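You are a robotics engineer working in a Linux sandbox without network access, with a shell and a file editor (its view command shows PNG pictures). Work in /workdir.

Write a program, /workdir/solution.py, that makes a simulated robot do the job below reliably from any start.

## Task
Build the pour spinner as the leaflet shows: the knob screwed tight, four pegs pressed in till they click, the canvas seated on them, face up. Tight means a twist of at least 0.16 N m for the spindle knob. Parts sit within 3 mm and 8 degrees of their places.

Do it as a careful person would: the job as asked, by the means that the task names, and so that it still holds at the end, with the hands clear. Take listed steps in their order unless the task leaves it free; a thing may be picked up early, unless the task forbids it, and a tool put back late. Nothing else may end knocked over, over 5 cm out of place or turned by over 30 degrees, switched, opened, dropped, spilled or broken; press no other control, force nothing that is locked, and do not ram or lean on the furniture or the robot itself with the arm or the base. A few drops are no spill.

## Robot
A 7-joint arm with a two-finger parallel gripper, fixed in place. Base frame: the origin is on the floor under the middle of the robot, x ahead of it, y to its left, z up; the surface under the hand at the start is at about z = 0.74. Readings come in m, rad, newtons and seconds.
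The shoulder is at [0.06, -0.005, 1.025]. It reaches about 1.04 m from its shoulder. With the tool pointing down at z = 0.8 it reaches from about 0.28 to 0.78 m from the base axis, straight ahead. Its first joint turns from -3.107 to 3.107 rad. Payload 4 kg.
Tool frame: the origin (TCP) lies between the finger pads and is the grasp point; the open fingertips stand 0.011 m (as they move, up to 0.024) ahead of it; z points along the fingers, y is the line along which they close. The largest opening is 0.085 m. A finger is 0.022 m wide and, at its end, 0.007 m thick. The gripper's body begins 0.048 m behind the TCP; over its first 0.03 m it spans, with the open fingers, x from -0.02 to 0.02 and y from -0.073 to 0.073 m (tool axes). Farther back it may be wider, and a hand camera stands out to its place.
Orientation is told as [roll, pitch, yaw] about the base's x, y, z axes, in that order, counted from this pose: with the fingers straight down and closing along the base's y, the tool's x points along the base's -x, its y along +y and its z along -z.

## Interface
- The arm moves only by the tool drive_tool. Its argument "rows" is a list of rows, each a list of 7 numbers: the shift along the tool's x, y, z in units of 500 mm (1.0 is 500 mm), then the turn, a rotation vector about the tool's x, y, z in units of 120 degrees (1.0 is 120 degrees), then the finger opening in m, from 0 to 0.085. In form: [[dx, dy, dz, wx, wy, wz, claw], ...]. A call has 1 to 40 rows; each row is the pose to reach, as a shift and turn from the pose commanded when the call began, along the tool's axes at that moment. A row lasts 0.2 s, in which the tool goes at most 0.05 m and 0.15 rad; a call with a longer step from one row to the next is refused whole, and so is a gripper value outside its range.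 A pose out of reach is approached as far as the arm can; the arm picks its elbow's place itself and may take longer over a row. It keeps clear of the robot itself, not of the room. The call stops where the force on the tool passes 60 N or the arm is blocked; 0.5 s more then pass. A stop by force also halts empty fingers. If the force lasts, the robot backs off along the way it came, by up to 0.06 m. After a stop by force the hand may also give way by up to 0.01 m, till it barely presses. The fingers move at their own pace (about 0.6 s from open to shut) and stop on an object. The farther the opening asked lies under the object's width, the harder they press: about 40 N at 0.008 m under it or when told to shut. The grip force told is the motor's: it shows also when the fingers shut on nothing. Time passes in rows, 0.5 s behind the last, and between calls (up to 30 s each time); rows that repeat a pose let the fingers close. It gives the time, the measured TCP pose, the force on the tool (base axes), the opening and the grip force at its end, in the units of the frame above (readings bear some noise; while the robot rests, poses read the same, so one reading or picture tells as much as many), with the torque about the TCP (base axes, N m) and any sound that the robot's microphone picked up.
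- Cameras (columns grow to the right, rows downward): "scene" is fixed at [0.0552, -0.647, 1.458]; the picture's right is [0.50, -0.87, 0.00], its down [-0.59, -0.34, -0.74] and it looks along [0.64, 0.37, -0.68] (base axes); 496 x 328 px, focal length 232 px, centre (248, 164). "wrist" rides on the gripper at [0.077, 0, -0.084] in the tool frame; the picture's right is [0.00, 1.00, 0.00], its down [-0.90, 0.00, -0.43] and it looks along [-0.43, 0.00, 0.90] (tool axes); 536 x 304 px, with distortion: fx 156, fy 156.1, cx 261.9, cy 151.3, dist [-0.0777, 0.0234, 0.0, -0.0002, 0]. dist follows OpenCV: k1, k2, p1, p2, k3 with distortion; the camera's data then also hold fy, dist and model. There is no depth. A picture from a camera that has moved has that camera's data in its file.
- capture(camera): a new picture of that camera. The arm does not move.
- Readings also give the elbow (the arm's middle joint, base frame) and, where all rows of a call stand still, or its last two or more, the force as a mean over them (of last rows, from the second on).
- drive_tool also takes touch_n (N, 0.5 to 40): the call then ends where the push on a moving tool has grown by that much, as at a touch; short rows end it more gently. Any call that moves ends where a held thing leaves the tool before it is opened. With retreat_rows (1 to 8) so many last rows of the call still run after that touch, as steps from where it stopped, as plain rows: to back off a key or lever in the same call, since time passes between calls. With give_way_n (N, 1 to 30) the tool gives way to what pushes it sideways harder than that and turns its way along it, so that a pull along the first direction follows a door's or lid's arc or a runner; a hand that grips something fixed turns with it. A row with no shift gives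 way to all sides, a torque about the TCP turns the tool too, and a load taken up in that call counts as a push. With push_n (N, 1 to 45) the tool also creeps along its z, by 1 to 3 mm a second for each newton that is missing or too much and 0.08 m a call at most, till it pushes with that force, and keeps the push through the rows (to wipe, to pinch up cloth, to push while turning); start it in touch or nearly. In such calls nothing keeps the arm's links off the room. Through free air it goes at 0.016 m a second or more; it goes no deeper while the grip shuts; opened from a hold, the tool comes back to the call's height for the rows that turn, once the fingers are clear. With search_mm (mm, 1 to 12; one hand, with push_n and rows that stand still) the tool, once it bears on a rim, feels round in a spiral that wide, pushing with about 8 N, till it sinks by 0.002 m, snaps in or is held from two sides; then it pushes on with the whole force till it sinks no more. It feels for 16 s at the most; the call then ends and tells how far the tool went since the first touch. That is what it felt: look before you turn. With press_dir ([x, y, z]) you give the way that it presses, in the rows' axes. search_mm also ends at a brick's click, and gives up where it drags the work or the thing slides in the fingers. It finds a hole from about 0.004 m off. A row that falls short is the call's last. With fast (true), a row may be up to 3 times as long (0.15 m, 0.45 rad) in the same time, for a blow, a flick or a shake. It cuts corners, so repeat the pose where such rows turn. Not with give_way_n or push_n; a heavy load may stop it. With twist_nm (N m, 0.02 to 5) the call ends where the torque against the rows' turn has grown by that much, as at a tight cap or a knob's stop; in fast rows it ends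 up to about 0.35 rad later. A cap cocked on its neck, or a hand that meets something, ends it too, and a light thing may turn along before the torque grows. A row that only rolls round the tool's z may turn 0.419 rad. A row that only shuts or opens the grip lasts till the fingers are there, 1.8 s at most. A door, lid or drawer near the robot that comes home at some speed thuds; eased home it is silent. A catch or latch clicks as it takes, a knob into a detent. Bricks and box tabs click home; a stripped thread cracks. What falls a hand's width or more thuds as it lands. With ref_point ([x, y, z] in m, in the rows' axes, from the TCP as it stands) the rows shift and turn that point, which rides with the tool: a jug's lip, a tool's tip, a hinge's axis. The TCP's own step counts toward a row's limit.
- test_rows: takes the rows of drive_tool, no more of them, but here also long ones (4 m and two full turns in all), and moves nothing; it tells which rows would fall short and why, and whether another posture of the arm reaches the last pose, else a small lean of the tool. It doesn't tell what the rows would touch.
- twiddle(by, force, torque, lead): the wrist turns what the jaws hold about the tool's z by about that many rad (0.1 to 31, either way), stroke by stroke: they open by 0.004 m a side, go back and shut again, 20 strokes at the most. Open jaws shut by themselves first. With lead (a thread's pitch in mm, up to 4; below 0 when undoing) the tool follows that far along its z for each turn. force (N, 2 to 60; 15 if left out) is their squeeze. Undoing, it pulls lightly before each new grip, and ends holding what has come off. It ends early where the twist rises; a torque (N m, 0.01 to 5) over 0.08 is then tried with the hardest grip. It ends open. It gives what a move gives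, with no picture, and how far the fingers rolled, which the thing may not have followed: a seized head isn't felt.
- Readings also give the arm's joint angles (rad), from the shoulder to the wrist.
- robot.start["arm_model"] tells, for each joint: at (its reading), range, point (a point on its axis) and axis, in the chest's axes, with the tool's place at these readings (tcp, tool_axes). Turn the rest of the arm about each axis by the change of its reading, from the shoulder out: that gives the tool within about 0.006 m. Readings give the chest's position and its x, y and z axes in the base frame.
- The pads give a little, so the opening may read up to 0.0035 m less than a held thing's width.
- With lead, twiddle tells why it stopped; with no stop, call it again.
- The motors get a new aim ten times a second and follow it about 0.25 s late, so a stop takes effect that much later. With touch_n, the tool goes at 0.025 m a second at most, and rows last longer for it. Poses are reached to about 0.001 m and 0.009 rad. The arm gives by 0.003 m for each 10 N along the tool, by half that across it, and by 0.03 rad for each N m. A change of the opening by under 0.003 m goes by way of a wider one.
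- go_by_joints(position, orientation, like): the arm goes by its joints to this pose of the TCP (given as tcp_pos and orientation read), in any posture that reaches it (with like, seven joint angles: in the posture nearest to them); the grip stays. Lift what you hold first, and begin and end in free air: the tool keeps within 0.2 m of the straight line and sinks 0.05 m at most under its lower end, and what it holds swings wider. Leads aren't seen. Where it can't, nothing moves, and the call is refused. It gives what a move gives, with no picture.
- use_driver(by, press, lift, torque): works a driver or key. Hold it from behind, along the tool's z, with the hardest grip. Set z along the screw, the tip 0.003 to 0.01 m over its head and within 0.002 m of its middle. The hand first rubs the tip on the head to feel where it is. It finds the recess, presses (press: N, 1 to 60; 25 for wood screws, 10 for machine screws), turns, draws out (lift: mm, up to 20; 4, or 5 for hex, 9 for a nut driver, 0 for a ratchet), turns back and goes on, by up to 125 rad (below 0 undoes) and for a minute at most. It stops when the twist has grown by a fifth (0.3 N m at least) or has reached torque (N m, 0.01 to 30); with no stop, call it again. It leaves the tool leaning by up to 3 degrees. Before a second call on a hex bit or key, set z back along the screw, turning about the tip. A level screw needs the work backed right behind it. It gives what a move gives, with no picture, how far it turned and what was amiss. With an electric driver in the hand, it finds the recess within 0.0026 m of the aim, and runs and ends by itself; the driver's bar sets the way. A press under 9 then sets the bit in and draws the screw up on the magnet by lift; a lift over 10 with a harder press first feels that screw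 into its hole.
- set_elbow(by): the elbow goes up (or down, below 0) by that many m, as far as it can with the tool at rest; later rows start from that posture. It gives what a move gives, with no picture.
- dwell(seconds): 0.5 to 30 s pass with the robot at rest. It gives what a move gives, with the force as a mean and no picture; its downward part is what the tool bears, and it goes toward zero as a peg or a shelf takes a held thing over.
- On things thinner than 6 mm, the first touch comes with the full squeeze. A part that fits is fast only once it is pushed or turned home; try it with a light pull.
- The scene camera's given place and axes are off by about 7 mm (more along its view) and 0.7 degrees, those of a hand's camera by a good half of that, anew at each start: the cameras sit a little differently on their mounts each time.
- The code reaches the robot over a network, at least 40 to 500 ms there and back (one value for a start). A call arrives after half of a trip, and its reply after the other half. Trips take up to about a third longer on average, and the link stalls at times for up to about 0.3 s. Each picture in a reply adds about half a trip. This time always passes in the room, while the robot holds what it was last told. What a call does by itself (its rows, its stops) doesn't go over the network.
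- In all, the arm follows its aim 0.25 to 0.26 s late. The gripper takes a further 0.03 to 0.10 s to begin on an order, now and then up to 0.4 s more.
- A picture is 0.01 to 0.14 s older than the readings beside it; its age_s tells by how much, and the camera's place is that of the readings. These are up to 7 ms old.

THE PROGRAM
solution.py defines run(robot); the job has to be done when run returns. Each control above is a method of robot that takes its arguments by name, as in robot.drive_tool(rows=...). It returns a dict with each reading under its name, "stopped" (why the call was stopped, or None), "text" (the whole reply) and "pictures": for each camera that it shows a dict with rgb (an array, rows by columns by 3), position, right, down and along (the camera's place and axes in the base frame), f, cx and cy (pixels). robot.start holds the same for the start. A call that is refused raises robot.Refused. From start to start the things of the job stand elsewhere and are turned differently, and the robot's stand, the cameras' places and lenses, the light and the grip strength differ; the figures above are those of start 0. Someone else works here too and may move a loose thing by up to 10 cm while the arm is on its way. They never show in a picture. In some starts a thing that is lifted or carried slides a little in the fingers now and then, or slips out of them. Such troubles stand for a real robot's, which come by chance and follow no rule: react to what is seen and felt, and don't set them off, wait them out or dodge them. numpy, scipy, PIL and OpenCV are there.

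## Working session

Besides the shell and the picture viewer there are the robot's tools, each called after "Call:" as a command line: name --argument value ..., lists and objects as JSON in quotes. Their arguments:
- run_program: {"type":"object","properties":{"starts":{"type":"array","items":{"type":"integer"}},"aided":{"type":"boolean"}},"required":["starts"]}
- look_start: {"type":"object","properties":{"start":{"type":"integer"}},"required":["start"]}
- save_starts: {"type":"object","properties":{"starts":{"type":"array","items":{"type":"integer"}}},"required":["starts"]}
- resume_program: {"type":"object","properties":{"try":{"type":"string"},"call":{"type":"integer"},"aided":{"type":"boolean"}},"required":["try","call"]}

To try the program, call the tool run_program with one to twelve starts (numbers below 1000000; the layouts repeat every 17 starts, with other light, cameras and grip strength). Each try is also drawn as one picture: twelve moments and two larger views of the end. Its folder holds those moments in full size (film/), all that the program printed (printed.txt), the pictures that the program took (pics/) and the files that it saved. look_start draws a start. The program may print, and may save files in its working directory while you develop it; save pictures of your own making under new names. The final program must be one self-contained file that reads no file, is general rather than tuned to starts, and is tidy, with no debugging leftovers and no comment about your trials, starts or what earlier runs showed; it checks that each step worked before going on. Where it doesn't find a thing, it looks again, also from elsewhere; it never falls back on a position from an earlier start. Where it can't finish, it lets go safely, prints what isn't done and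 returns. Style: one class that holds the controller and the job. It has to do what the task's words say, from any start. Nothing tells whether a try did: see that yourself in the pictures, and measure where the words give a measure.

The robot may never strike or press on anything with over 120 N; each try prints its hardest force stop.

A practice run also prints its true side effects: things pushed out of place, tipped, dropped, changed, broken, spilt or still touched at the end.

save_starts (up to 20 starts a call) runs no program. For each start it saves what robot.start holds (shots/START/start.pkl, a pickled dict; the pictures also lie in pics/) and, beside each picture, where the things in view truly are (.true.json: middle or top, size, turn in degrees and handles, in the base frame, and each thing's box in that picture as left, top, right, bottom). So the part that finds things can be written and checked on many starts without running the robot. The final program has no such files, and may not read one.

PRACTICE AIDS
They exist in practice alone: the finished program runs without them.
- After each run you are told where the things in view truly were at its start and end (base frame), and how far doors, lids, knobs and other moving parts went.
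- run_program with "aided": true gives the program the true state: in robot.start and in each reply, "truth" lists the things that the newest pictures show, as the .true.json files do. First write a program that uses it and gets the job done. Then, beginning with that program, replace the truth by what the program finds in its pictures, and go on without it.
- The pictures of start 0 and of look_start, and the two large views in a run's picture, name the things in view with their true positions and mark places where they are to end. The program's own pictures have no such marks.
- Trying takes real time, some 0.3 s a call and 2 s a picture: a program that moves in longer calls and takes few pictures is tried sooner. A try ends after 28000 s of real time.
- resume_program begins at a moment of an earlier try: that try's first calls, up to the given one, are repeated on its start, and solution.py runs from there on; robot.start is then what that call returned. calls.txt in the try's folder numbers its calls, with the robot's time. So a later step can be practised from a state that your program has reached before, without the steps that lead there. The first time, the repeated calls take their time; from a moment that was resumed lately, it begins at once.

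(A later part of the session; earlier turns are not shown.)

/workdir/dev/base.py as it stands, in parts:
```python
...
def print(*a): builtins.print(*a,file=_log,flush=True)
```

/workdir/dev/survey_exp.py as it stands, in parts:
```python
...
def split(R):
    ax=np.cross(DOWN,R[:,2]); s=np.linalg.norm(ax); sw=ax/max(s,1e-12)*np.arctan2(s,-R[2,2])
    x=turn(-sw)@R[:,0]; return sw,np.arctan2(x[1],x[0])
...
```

Call:
run_program --starts '[322,332,333,334,335,336,337,338,339,340,341,342]' --aided false

```text
start 322: the program ran to its end; ended at 927 s after 494 calls; force stops 0; side effects: none; picture: runs/057_start322/film.png
truly, at the start (base frame, m): ball bearing middle [0.689, 0.08, 0.745], turned 143.0 degrees; hub disc middle [0.769, -0.018, 0.747], turned 65.0 degrees; brass collar middle [0.547, 0.107, 0.745], turned 163.0 degrees; blue spinner arm middle [0.406, 0.018, 0.747], turned -144.0 degrees; orange spinner arm middle [0.79, 0.272, 0.747], turned 174.0 degrees; square canvas middle [0.716, -0.541, 0.788], turned -107.0 degrees; canvas peg middle [0.429, -0.427, 0.767], turned -124.0 degrees; canvas peg middle [0.394, -0.295, 0.767], turned -152.0 degrees; canvas peg middle [0.503, -0.167, 0.767], turned 156.0 degrees; canvas peg middle [0.485, -0.281, 0.767], turned -166.0 degrees; spindle knob middle [0.553, 0.022, 0.749], turned -95.0 degrees; peg rack middle [0.656, -0.41, 0.748], turned -90.0 degrees; spinner base middle [0.671, -0.22, 0.785], turned -90.0 degrees; canvas rest middle [0.716, -0.541, 0.76], turned -107.0 degrees
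truly, at the end (base frame, m): blue spinner arm middle [0.671, -0.22, 0.802], turned 88.0 degrees; orange spinner arm middle [0.671, -0.22, 0.802], turned 179.0 degrees; square canvas middle [0.672, -0.22, 0.854], turned -136.0 degrees; spinner base middle [0.671, -0.22, 0.785], turned -90.0 degrees; peg rack middle [0.656, -0.41, 0.748], turned -90.0 degrees; pour spinner leaflet middle [0.932, -0.202, 0.873], turned -87.0 degrees; canvas rest middle [0.716, -0.541, 0.76], turned -107.0 degrees
the orange arm slipped out of the fingers; trying again
the peg 4 slipped out of the fingers; trying again
the canvas is not down in the middle of the pegs; trying again
The pour spinner is built.

start 332: the program ran to its end; ended at 670 s after 278 calls; force stops 0; side effects: none; picture: runs/057_start332/film.png
truly, at the start (base frame, m): ball bearing middle [0.394, -0.194, 0.745], turned -40.0 degrees; hub disc middle [0.571, 0.075, 0.747], turned -136.0 degrees; brass collar middle [0.704, -0.04, 0.745], turned 85.0 degrees; blue spinner arm middle [0.587, -0.095, 0.747], turned -3.0 degrees; orange spinner arm middle [0.385, 0.007, 0.747], turned 81.0 degrees; square canvas middle [0.599, -0.578, 0.788], turned -79.0 degrees; canvas peg middle [0.408, -0.544, 0.767], turned -18.0 degrees; canvas peg middle [0.448, -0.193, 0.767], turned 86.0 degrees; canvas peg middle [0.353, -0.39, 0.767], turned 64.0 degrees; canvas peg middle [0.729, -0.528, 0.767], turned -147.0 degrees; spindle knob middle [0.593, -0.003, 0.749], turned 165.0 degrees
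truly, at the end (base frame, m): blue spinner arm middle [0.621, -0.27, 0.802], turned -90.0 degrees; orange spinner arm middle [0.621, -0.27, 0.802], turned 1.0 degrees; square canvas middle [0.622, -0.271, 0.853], turned -135.0 degrees; spinner base middle [0.621, -0.27, 0.785], turned -90.0 degrees; peg rack middle [0.606, -0.46, 0.748], turned -90.0 degrees; pour spinner leaflet middle [0.892, -0.332, 0.873], turned -91.0 degrees; canvas rest middle [0.599, -0.578, 0.76], turned -79.0 degrees
The pour spinner is built.

start 333: the program ran to its end; ended at 727 s after 341 calls; force stops 0; side effects: none; picture: runs/057_start333/film.png
truly, at the start (base frame, m): ball bearing middle [0.475, 0.1, 0.745], turned 141.0 degrees; hub disc middle [0.583, 0.268, 0.747], turned -112.0 degrees; brass collar middle [0.44, 0.292, 0.745], turned 116.0 degrees; blue spinner arm middle [0.652, 0.144, 0.747], turned -8.0 degrees; orange spinner arm middle [0.728, 0.219, 0.747], turned -167.0 degrees; square canvas middle [0.564, -0.44, 0.788], turned -72.0 degrees; canvas peg middle [0.747, -0.264, 0.767], turned -42.0 degrees; canvas peg middle [0.824, -0.313, 0.767], turned 143.0 degrees; canvas peg middle [0.694, -0.319, 0.767], turned 169.0 degrees; canvas peg middle [0.454, -0.199, 0.767], turned 131.0 degrees; spindle knob middle [0.47, 0.186, 0.749], turned 72.0 degrees; peg rack middle [0.606, -0.26, 0.748], turned -90.0 degrees; canvas rest middle [0.564, -0.44, 0.76], turned -72.0 degrees; spinner base middle [0.621, -0.07, 0.785], turned -90.0 degrees
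truly, at the end (base frame, m): hub disc middle [0.621, -0.07, 0.788], turned -139.0 degrees; blue spinner arm middle [0.621, -0.07, 0.802], turned -86.0 degrees; orange spinner arm middle [0.621, -0.07, 0.802], turned -175.0 degrees; square canvas middle [0.621, -0.069, 0.854], turned -129.0 degrees; canvas peg middle [0.551, -0.076, 0.828], turned 157.0 degrees; spinner base middle [0.621, -0.07, 0.785], turned -90.0 degrees; peg rack middle [0.606, -0.26, 0.748], turned -90.0 degrees; pour spinner leaflet middle [0.882, -0.063, 0.873], turned -89.0 degrees
the bearing slipped out of the fingers; trying again
the orange arm slipped out of the fingers; trying again
The pour spinner is built.

start 334: the program ran to its end; ended at 676 s after 265 calls; force stops 0; side effects: none; picture: runs/057_start334/film.png
truly, at the start (base frame, m): ball bearing middle [0.492, -0.127, 0.745], turned -37.0 degrees; hub disc middle [0.616, -0.041, 0.747], turned -166.0 degrees; brass collar middle [0.487, -0.012, 0.745], turned 155.0 degrees; blue spinner arm middle [0.653, -0.176, 0.747], turned 25.0 degrees; orange spinner arm middle [0.533, 0.074, 0.747], turned 149.0 degrees; square canvas middle [0.601, -0.71, 0.788], turned -119.0 degrees; canvas peg middle [0.339, -0.487, 0.767], turned -76.0 degrees; canvas peg middle [0.405, -0.452, 0.767], turned -2.0 degrees; canvas peg middle [0.418, -0.306, 0.767], turned -122.0 degrees; canvas peg middle [0.738, -0.603, 0.767], turned -153.0 degrees; spindle knob middle [0.381, -0.249, 0.749], turned 63.0 degrees; spinner base middle [0.621, -0.37, 0.785], turned -90.0 degrees; peg rack middle [0.606, -0.56, 0.748], turned -90.0 degrees
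truly, at the end (base frame, m): blue spinner arm middle [0.621, -0.37, 0.802], turned -86.0 degrees; orange spinner arm middle [0.621, -0.37, 0.802], turned -177.0 degrees; square canvas middle [0.622, -0.369, 0.854], turned -132.0 degrees; spinner base middle [0.621, -0.37, 0.785], turned -90.0 degrees; peg rack middle [0.606, -0.56, 0.748], turned -90.0 degrees; pour spinner leaflet middle [0.89, -0.37, 0.873], turned -90.0 degrees
The pour spinner is built.

start 335: the program ran to its end; ended at 997 s after 435 calls; force stops 0; side effects: none; picture: runs/057_start335/film.png
truly, at the start (base frame, m): ball bearing middle [0.756, -0.001, 0.745], turned 88.0 degrees; hub disc middle [0.715, -0.087, 0.747], turned -143.0 degrees; brass collar middle [0.6, -0.135, 0.745], turned 56.0 degrees; blue spinner arm middle [0.428, -0.157, 0.747], turned 71.0 degrees; orange spinner arm middle [0.602, 0.016, 0.747], turned -116.0 degrees; square canvas middle [0.781, -0.654, 0.788], turned -100.0 degrees; canvas peg middle [0.485, -0.355, 0.767], turned 164.0 degrees; canvas peg middle [0.463, -0.289, 0.767], turned -70.0 degrees; canvas peg middle [0.433, -0.484, 0.767], turned 26.0 degrees; canvas peg middle [0.722, -0.538, 0.774], turned -92.0 degrees; spindle knob middle [0.672, 0.188, 0.749], turned -172.0 degrees; spout ring middle [0.622, 0.513, 0.753], turned -65.0 degrees
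truly, at the end (base frame, m): blue spinner arm middle [0.671, -0.32, 0.802], turned 90.0 degrees; orange spinner arm middle [0.671, -0.32, 0.802], turned 179.0 degrees; square canvas middle [0.672, -0.321, 0.854], turned -46.0 degrees; spinner base middle [0.671, -0.32, 0.785], turned -90.0 degrees; pour spinner leaflet middle [0.939, -0.296, 0.873], turned -89.0 degrees; peg rack middle [0.647, -0.535, 0.748], turned -91.0 degrees
the hub slipped out of the fingers; trying again
The pour spinner is built.

start 336: the program ran to its end; ended at 796 s after 345 calls; force stops 0; side effects: none; picture: runs/057_start336/film.png
truly, at the start (base frame, m): ball bearing middle [0.511, 0.199, 0.745], turned -115.0 degrees; hub disc middle [0.627, 0.242, 0.747], turned -168.0 degrees; brass collar middle [0.356, 0.031, 0.745], turned 11.0 degrees; blue spinner arm middle [0.399, -0.072, 0.747], turned 40.0 degrees; orange spinner arm middle [0.602, 0.003, 0.747], turned 43.0 degrees; square canvas middle [0.685, -0.598, 0.788], turned -84.0 degrees; canvas peg middle [0.485, -0.41, 0.767], turned -102.0 degrees; canvas peg middle [0.635, -0.386, 0.767], turned 58.0 degrees; canvas peg middle [0.67, -0.397, 0.75], turned -86.0 degrees; canvas peg middle [0.451, -0.236, 0.767], turned -29.0 degrees; spinner base middle [0.621, -0.22, 0.785], turned -90.0 degrees; peg rack middle [0.662, -0.45, 0.748], turned -56.0 degrees; pour spinner leaflet middle [0.883, -0.271, 0.873], turned -89.0 degrees
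truly, at the end (base frame, m): blue spinner arm middle [0.621, -0.221, 0.802], turned -92.0 degrees; orange spinner arm middle [0.621, -0.221, 0.802], turned -3.0 degrees; square canvas middle [0.621, -0.221, 0.854], turned -138.0 degrees; spinner base middle [0.621, -0.22, 0.785], turned -90.0 degrees; pour spinner leaflet middle [0.883, -0.271, 0.873], turned -89.0 degrees; peg rack middle [0.662, -0.45, 0.748], turned -56.0 degrees
the hub slipped out of the fingers; trying again
The pour spinner is built.

start 337: the program ran to its end; ended at 863 s after 388 calls; force stops 0; side effects: none; picture: runs/057_start337/film.png
truly, at the start (base frame, m): ball bearing middle [0.717, -0.108, 0.745], turned -166.0 degrees; hub disc middle [0.616, 0.045, 0.747], turned 96.0 degrees; brass collar middle [0.723, -0.021, 0.745], turned -58.0 degrees; blue spinner arm middle [0.449, 0.089, 0.747], turned 40.0 degrees; orange spinner arm middle [0.565, -0.05, 0.747], turned -25.0 degrees; square canvas middle [0.608, -0.698, 0.788], turned -116.0 degrees; canvas peg middle [0.454, -0.384, 0.767], turned 139.0 degrees; canvas peg middle [0.696, -0.547, 0.75], turned 170.0 degrees; canvas peg middle [0.485, -0.561, 0.767], turned -150.0 degrees; spindle knob middle [0.635, -0.149, 0.749], turned -69.0 degrees; spinner base middle [0.621, -0.32, 0.785], turned -90.0 degrees; peg rack middle [0.611, -0.501, 0.748], turned -88.0 degrees
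truly, at the end (base frame, m): blue spinner arm middle [0.621, -0.32, 0.802], turned -93.0 degrees; orange spinner arm middle [0.621, -0.32, 0.802], turned -3.0 degrees; square canvas middle [0.621, -0.322, 0.854], turned -139.0 degrees; spinner base middle [0.621, -0.32, 0.785], turned -90.0 degrees; pour spinner leaflet middle [0.879, -0.313, 0.873], turned -94.0 degrees; peg rack middle [0.611, -0.501, 0.748], turned -88.0 degrees
the arm could not get to its next place; trying again
The pour spinner is built.

start 338: the program ran to its end; ended at 692 s after 306 calls; force stops 0; side effects: none; picture: runs/057_start338/film.png
truly, at the start (base frame, m): ball bearing middle [0.622, -0.1, 0.745], turned -10.0 degrees; hub disc middle [0.435, -0.188, 0.747], turned 127.0 degrees; brass collar middle [0.622, 0.007, 0.745], turned 12.0 degrees; blue spinner arm middle [0.735, 0.153, 0.747], turned -35.0 degrees; orange spinner arm middle [0.495, 0.138, 0.747], turned 3.0 degrees; square canvas middle [0.589, -0.654, 0.788], turned -72.0 degrees; canvas peg middle [0.374, -0.378, 0.767], turned -96.0 degrees; canvas peg middle [0.74, -0.537, 0.767], turned -92.0 degrees; canvas peg middle [0.456, -0.361, 0.767], turned 177.0 degrees; canvas peg middle [0.676, -0.527, 0.767], turned 85.0 degrees; spindle knob middle [0.393, -0.053, 0.749], turned -83.0 degrees; spinner base middle [0.621, -0.27, 0.785], turned -90.0 degrees; peg rack middle [0.606, -0.46, 0.748], turned -90.0 degrees; pour spinner leaflet middle [0.892, -0.261, 0.873], turned -90.0 degrees
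truly, at the end (base frame, m): blue spinner arm middle [0.621, -0.27, 0.802], turned -95.0 degrees; orange spinner arm middle [0.621, -0.27, 0.802], turned -3.0 degrees; square canvas middle [0.622, -0.27, 0.854], turned -139.0 degrees; spinner base middle [0.621, -0.27, 0.785], turned -90.0 degrees; peg rack middle [0.606, -0.46, 0.748], turned -90.0 degrees; pour spinner leaflet middle [0.892, -0.261, 0.873], turned -90.0 degrees
The pour spinner is built.

start 339: the program ran to its end; ended at 710 s after 359 calls; force stops 0; side effects: none; picture: runs/057_start339/film.png
truly, at the start (base frame, m): hub disc middle [0.769, -0.018, 0.747], turned 65.0 degrees; brass collar middle [0.547, 0.107, 0.745], turned 163.0 degrees; blue spinner arm middle [0.406, 0.018, 0.747], turned -144.0 degrees; orange spinner arm middle [0.79, 0.272, 0.747], turned 174.0 degrees; square canvas middle [0.716, -0.541, 0.788], turned -107.0 degrees; canvas peg middle [0.429, -0.427, 0.767], turned -124.0 degrees; canvas peg middle [0.393, -0.295, 0.767], turned -152.0 degrees; canvas peg middle [0.503, -0.167, 0.767], turned 156.0 degrees; canvas peg middle [0.485, -0.281, 0.767], turned -166.0 degrees; spindle knob middle [0.553, 0.022, 0.749], turned -95.0 degrees
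truly, at the end (base frame, m): blue spinner arm middle [0.671, -0.22, 0.802], turned 89.0 degrees; orange spinner arm middle [0.671, -0.22, 0.802], turned 177.0 degrees; square canvas middle [0.67, -0.22, 0.854], turned -138.0 degrees; spinner base middle [0.671, -0.22, 0.785], turned -90.0 degrees; peg rack middle [0.656, -0.41, 0.748], turned -90.0 degrees; pour spinner leaflet middle [0.932, -0.203, 0.873], turned -87.0 degrees; canvas rest middle [0.716, -0.541, 0.76], turned -107.0 degrees
The pour spinner is built.

start 340: the program ran to its end; ended at 766 s after 318 calls; force stops 0; side effects: none; picture: runs/057_start340/film.png
truly, at the start (base frame, m): ball bearing middle [0.501, 0.108, 0.745], turned -154.0 degrees; hub disc middle [0.684, -0.111, 0.747], turned -69.0 degrees; brass collar middle [0.331, -0.234, 0.745], turned 91.0 degrees; blue spinner arm middle [0.771, 0.033, 0.747], turned -102.0 degrees; orange spinner arm middle [0.519, -0.042, 0.747], turned 103.0 degrees; square canvas middle [0.719, -0.624, 0.788], turned -89.0 degrees; canvas peg middle [0.486, -0.575, 0.767], turned -162.0 degrees; canvas peg middle [0.371, -0.54, 0.75], turned 111.0 degrees; canvas peg middle [0.388, -0.355, 0.767], turned 135.0 degrees; canvas peg middle [0.451, -0.349, 0.767], turned -141.0 degrees; spindle knob middle [0.654, 0.019, 0.749], turned 99.0 degrees
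truly, at the end (base frame, m): blue spinner arm middle [0.621, -0.32, 0.802], turned 92.0 degrees; orange spinner arm middle [0.62, -0.32, 0.802], turned -178.0 degrees; square canvas middle [0.622, -0.319, 0.854], turned -43.0 degrees; spinner base middle [0.621, -0.32, 0.785], turned -90.0 degrees; pour spinner leaflet middle [0.874, -0.291, 0.873], turned -91.0 degrees; peg rack middle [0.475, -0.498, 0.748], turned -91.0 degrees; canvas rest middle [0.719, -0.624, 0.76], turned -89.0 degrees
The pour spinner is built.

start 341: the program ran to its end; ended at 760 s after 274 calls; force stops 0; side effects: none; picture: runs/057_start341/film.png
truly, at the start (base frame, m): ball bearing middle [0.474, -0.147, 0.745], turned -57.0 degrees; hub disc middle [0.348, -0.086, 0.747], turned 93.0 degrees; brass collar middle [0.657, -0.133, 0.745], turned -20.0 degrees; blue spinner arm middle [0.611, -0.191, 0.747], turned -1.0 degrees; orange spinner arm middle [0.641, -0.011, 0.747], turned 80.0 degrees; square canvas middle [0.672, -0.743, 0.788], turned -97.0 degrees; canvas peg middle [0.393, -0.524, 0.767], turned 2.0 degrees; canvas peg middle [0.338, -0.574, 0.767], turned -3.0 degrees; canvas peg middle [0.362, -0.431, 0.767], turned -117.0 degrees; spinner base middle [0.621, -0.37, 0.785], turned -90.0 degrees; peg rack middle [0.606, -0.56, 0.748], turned -90.0 degrees
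truly, at the end (base frame, m): blue spinner arm middle [0.621, -0.37, 0.802], turned -91.0 degrees; orange spinner arm middle [0.621, -0.37, 0.802], turned -3.0 degrees; square canvas middle [0.622, -0.371, 0.854], turned -136.0 degrees; spinner base middle [0.621, -0.37, 0.785], turned -90.0 degrees; pour spinner leaflet middle [0.869, -0.401, 0.873], turned -90.0 degrees; peg rack middle [0.606, -0.56, 0.748], turned -90.0 degrees
The pour spinner is built.

start 342: the program ran to its end; ended at 874 s after 490 calls; force stops 0; side effects: none; picture: runs/057_start342/film.png
truly, at the start (base frame, m): ball bearing middle [0.65, -0.036, 0.745], turned -69.0 degrees; hub disc middle [0.49, -0.119, 0.747], turned 169.0 degrees; brass collar middle [0.774, -0.036, 0.745], turned -5.0 degrees; blue spinner arm middle [0.626, -0.121, 0.747], turned 24.0 degrees; orange spinner arm middle [0.709, 0.178, 0.747], turned -119.0 degrees; square canvas middle [0.596, -0.685, 0.788], turned -103.0 degrees; canvas peg middle [0.715, -0.558, 0.767], turned -69.0 degrees; canvas peg middle [0.438, -0.473, 0.767], turned 22.0 degrees; canvas peg middle [0.431, -0.289, 0.767], turned -28.0 degrees; canvas peg middle [0.479, -0.553, 0.767], turned -116.0 degrees; spindle knob middle [0.5, -0.032, 0.749], turned 26.0 degrees; spinner base middle [0.671, -0.32, 0.785], turned -90.0 degrees
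truly, at the end (base frame, m): blue spinner arm middle [0.671, -0.32, 0.802], turned -96.0 degrees; orange spinner arm middle [0.671, -0.32, 0.802], turned 174.0 degrees; square canvas middle [0.671, -0.32, 0.854], turned -141.0 degrees; spinner base middle [0.671, -0.32, 0.785], turned -90.0 degrees; peg rack middle [0.656, -0.51, 0.748], turned -90.0 degrees; pour spinner leaflet middle [0.936, -0.333, 0.873], turned -90.0 degrees
the canvas is not down in the middle of the pegs; trying again
The pour spinner is built.
```

```bash
cd /workdir; python - <<'E'
import glob,cv2,json,numpy as np
def load(d):
    P=sorted(glob.glob(d+'/pics/*wrist.json'),key=lambda p:int(p.split('/')[-1].split('_')[0]))
    return P,[np.array(json.load(open(p))['position']) for p in P]
def tile(p,box,size,label):
    im=cv2.imread(p[:-4]+'png'); im=cv2.resize(im[box[0]:box[1],box[2]:box[3]],size,interpolation=cv2.INTER_CUBIC)
    im=(255*(im/255.)**0.75).astype(np.uint8); cv2.putText(im,label,(5,18),0,0.55,(0,255,0),2); return im
def rotor_index(X): return max(i for i,x in enumerate(X) if np.linalg.norm(x[:2]-X[-1][:2])<0.06 and 0.02<X[-1][2]-x[2]<0.05)
T=[]
for d in sorted(glob.glob('runs/057_start*')):
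    P,X=load(d); T.append(tile(P[rotor_index(X)],(20,190,150,380),(330,244),d[-3:]))
cv2.imwrite('/tmp/pegs057.png',np.vstack([np.hstack(T[k:k+4]) for k in (0,4,8)]))
rows=[]
for d in ('runs/057_start322','runs/057_start342'):
    P,X=load(d); k=rotor_index(X); Q=P[k+1:]; print(d,len(Q))
    T=[tile(p,(0,240,100,430),(220,160),d[-3:]+' '+p.split('/')[-1][:3]) for p in Q[:21]]
    T+=[np.zeros_like(T[0])]*(-len(T)%7)
    rows+=[np.hstack(T[i:i+7]) for i in range(0,len(T),7)]
cv2.imwrite('/tmp/canv057.png',np.vstack(rows))
E
```

```text
runs/057_start322 9
runs/057_start342 9
```

View /tmp/pegs057.png

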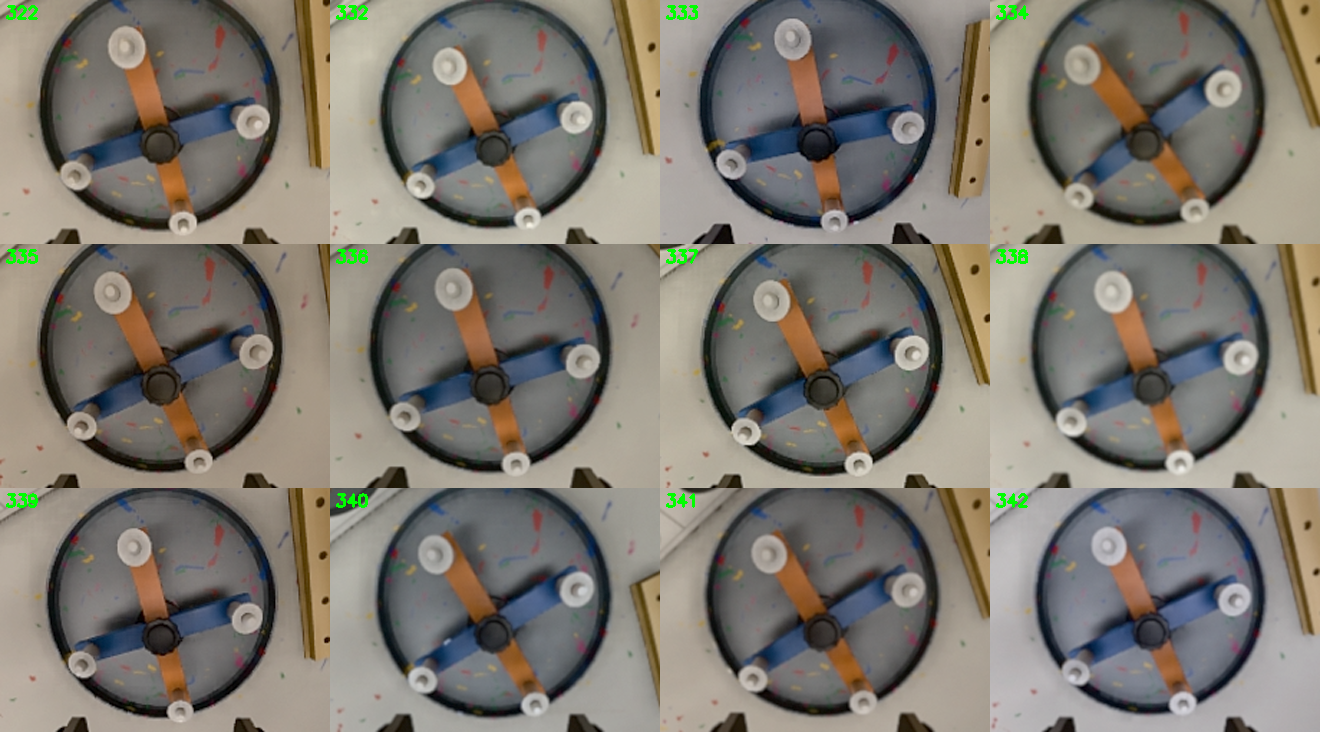

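View /tmp/canv057.png

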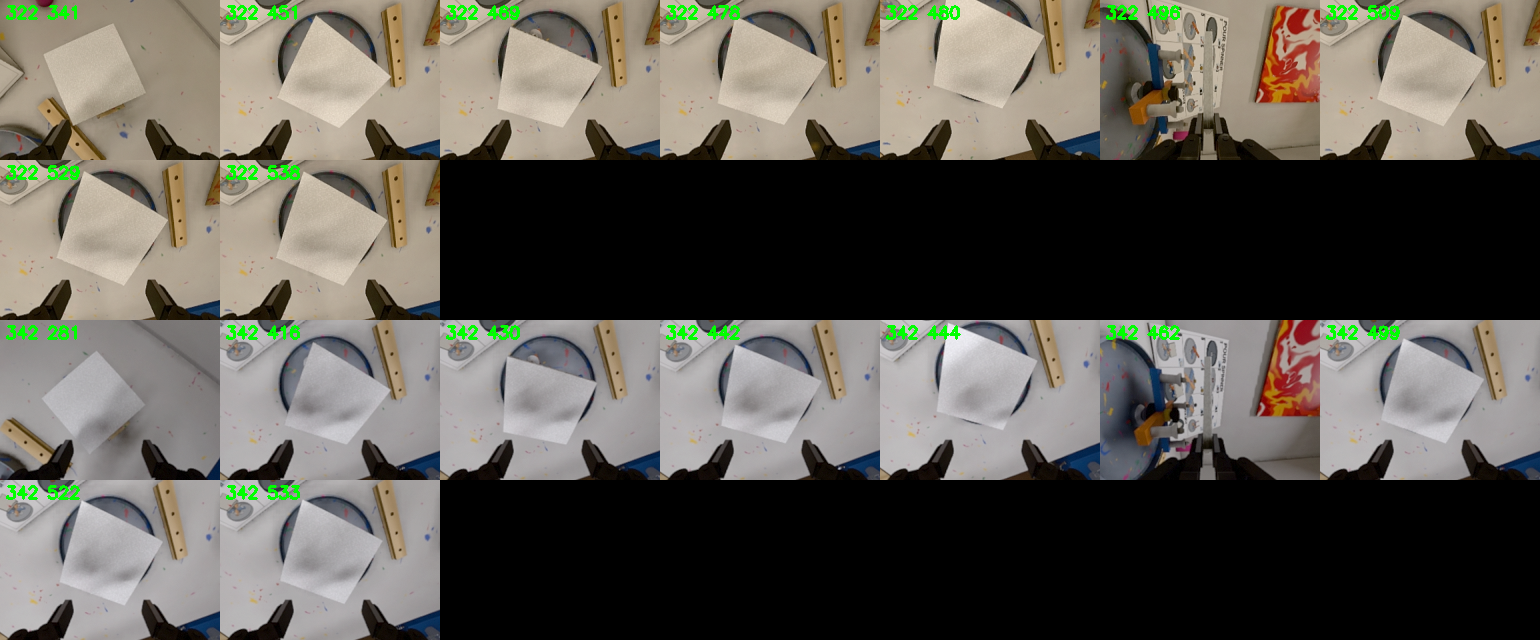

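```bash
cd /workdir && cmp solution.py /tmp/clean_v14.py && echo identical; python -m py_compile solution.py && echo compiles; wc -l solution.py; echo '--- classes / top-level defs'; grep -nE '^(class|def|import|from) ' solution.py; echo '--- leftovers?'; grep -nE 'truth|open\(|imwrite|\.save\(|pickle|DEBUG|debug|TODO|start [0-9]|trial|earlier run' solution.py; echo '--- prints'; grep -n 'print(' solution.py
```

```text
identical
compiles
2112 solution.py
--- classes / top-level defs
2:from functools import lru_cache, partial
3:from itertools import product
4:from types import SimpleNamespace as Record
6:import cv2
7:import numpy as np
8:from scipy.optimize import least_squares
9:from scipy.spatial.transform import Rotation
18:def unit(v):
22:def length(v):
26:def pairs(items):
30:def portions(items, size):
34:def wrap(angle, period=2 * np.pi):
38:def heading(angle):
42:def bearing_of(v):
46:def turn(rotvec):
50:def rotvec_of(matrix):
54:def frame(position=(0, 0, 0), axes=np.eye(3)):
60:def upright(position, yaw=0.0):
64:def inverse(pose):
68:def carry(pose, points):
72:def shifted(pose, by):
76:def turned(pose, rotvec, about=None):
83:def swing(a, b):
89:def tilt_of(pose):
93:def hand(twist, lean=0.0, toward=0.0):
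99:def tip_ahead(width):
108:def shape(walls=(), blocks=(), rings=(), lines=(), pitch=0.002):
125:def corners(low, high):
130:def ring_of(radius, z):
134:def block_lines(low, high):
139:def slab(x, y, z, rings=(), pitch=0.004):
144:def puck(radius, height, marks=()):
149:def spinner_arm(notch_up):
161:def crossed_arms():
168:def peg_rack():
205:def distance_to(body, points):
222:def diameter(body):
226:def middle_of(thing):
230:def overturned(body, pose):
234:def pieces_of(body, pose):
240:def outline(body, pose, eye, others=()):
262:def hand_pieces(width):
279:def make_view(picture, tool, width):
290:def mounted(view, mount):
301:def beside_pieces(view, pieces, margin):
310:def blanked(view, height):
317:def project(view, points):
330:def sample(image, pixels, method=cv2.INTER_LINEAR, border=cv2.BORDER_CONSTANT):
337:def sight_lines(view, body, pose, others=()):
348:def edge_profiles(view, pixels, normals, reach):
362:def find_edges(view, pixels, normals, reach):
376:def fit(views, body, pose, slack, others=(), reaches=(4, 3, 2, 1.5, 1.5), about=None, axes=np.eye(3)):
411:def around(pose, reach):
417:def level_grid(area, height, cell):
422:def lay_flat(view, grid):
436:def overhead(views, area, height, cell=0.002):
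456:def match(level, body, height, yaw=0.0):
469:def peaks(score, count, apart, floor):
481:def speck_tracks(views, area, tray, search, cell=0.0015, half=7):
515:def solve_mount(views, tracks):
546:def row_of(xs, ys, z):
550:def lying(position, yaw):
556:def peg_profile():
564:def look_of(name, level, face, tint, least, yaws=(0.0,), drawn=None, pose=upright, beside=None):
599:def peg_look(pose):
603:def above(value, low, high):
607:def tint_match(colour, tint):
628:def colours_at(views, points):
633:def face_tint(views, look, pose, grey):
645:def nearest_views(views, point, count):
651:def mean_over(level, image, points):
659:def likely_places(views, look, area, floor, grey, count, allowed):
679:def candidates(views, look, area, floor, grey, count, allowed):
690:def any_tint(views, look, pose, grey):
698:def right_way_up(views, name, pose, last):
714:def best_fits(views, body, starts, others, reaches, flat=False):
722:def tumbled(views, look, start, floor, grey, others, last):
740:def leaning_pegs(views, tray, grey, others):
757:def find_tray(views, area):
766:def find_leaflet(views, tray):
784:def find_bottles(views, area, grey, arms):
808:def hand_cloud(width):
822:def posture(shoulder, tool):
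835:def strain(shoulder, tool):
844:def between(start, goal, share, long_way=False):
854:def steps(start, goal, pace=0.045, long_way=False):
862:def joined(poses):
867:def backed(tool, by):
871:def grip_at(point, axes, on_pad, width, spare, floor, cost):
882:def squared(thing, in_hand):
891:def corner_grip(canvas, slant, side, slope, tipping, depth=CORNER_DEPTH):
913:def closing_along(closing, lean):
919:def off_upright(part, cosine):
924:def righting_grips(part):
942:def settling_poses(held):
958:def canvas_grips(canvas):
971:def arm_grips(arm):
982:def lying_peg_grips(peg):
999:def standing_peg_grips(peg):
1016:def round_grips(part):
1023:def grips_for(thing):
1032:def drags_for(thing):
1074:class SpinnerBuilder:
2111:def run(robot):
--- leftovers?
--- prints
2084:                print(f"{trouble}; trying again")
2105:            print(f"Stopped: {trouble}")
2108:        print(f"Not fitted: {', '.join(missing)}" if missing else "The pour spinner is built.")
```

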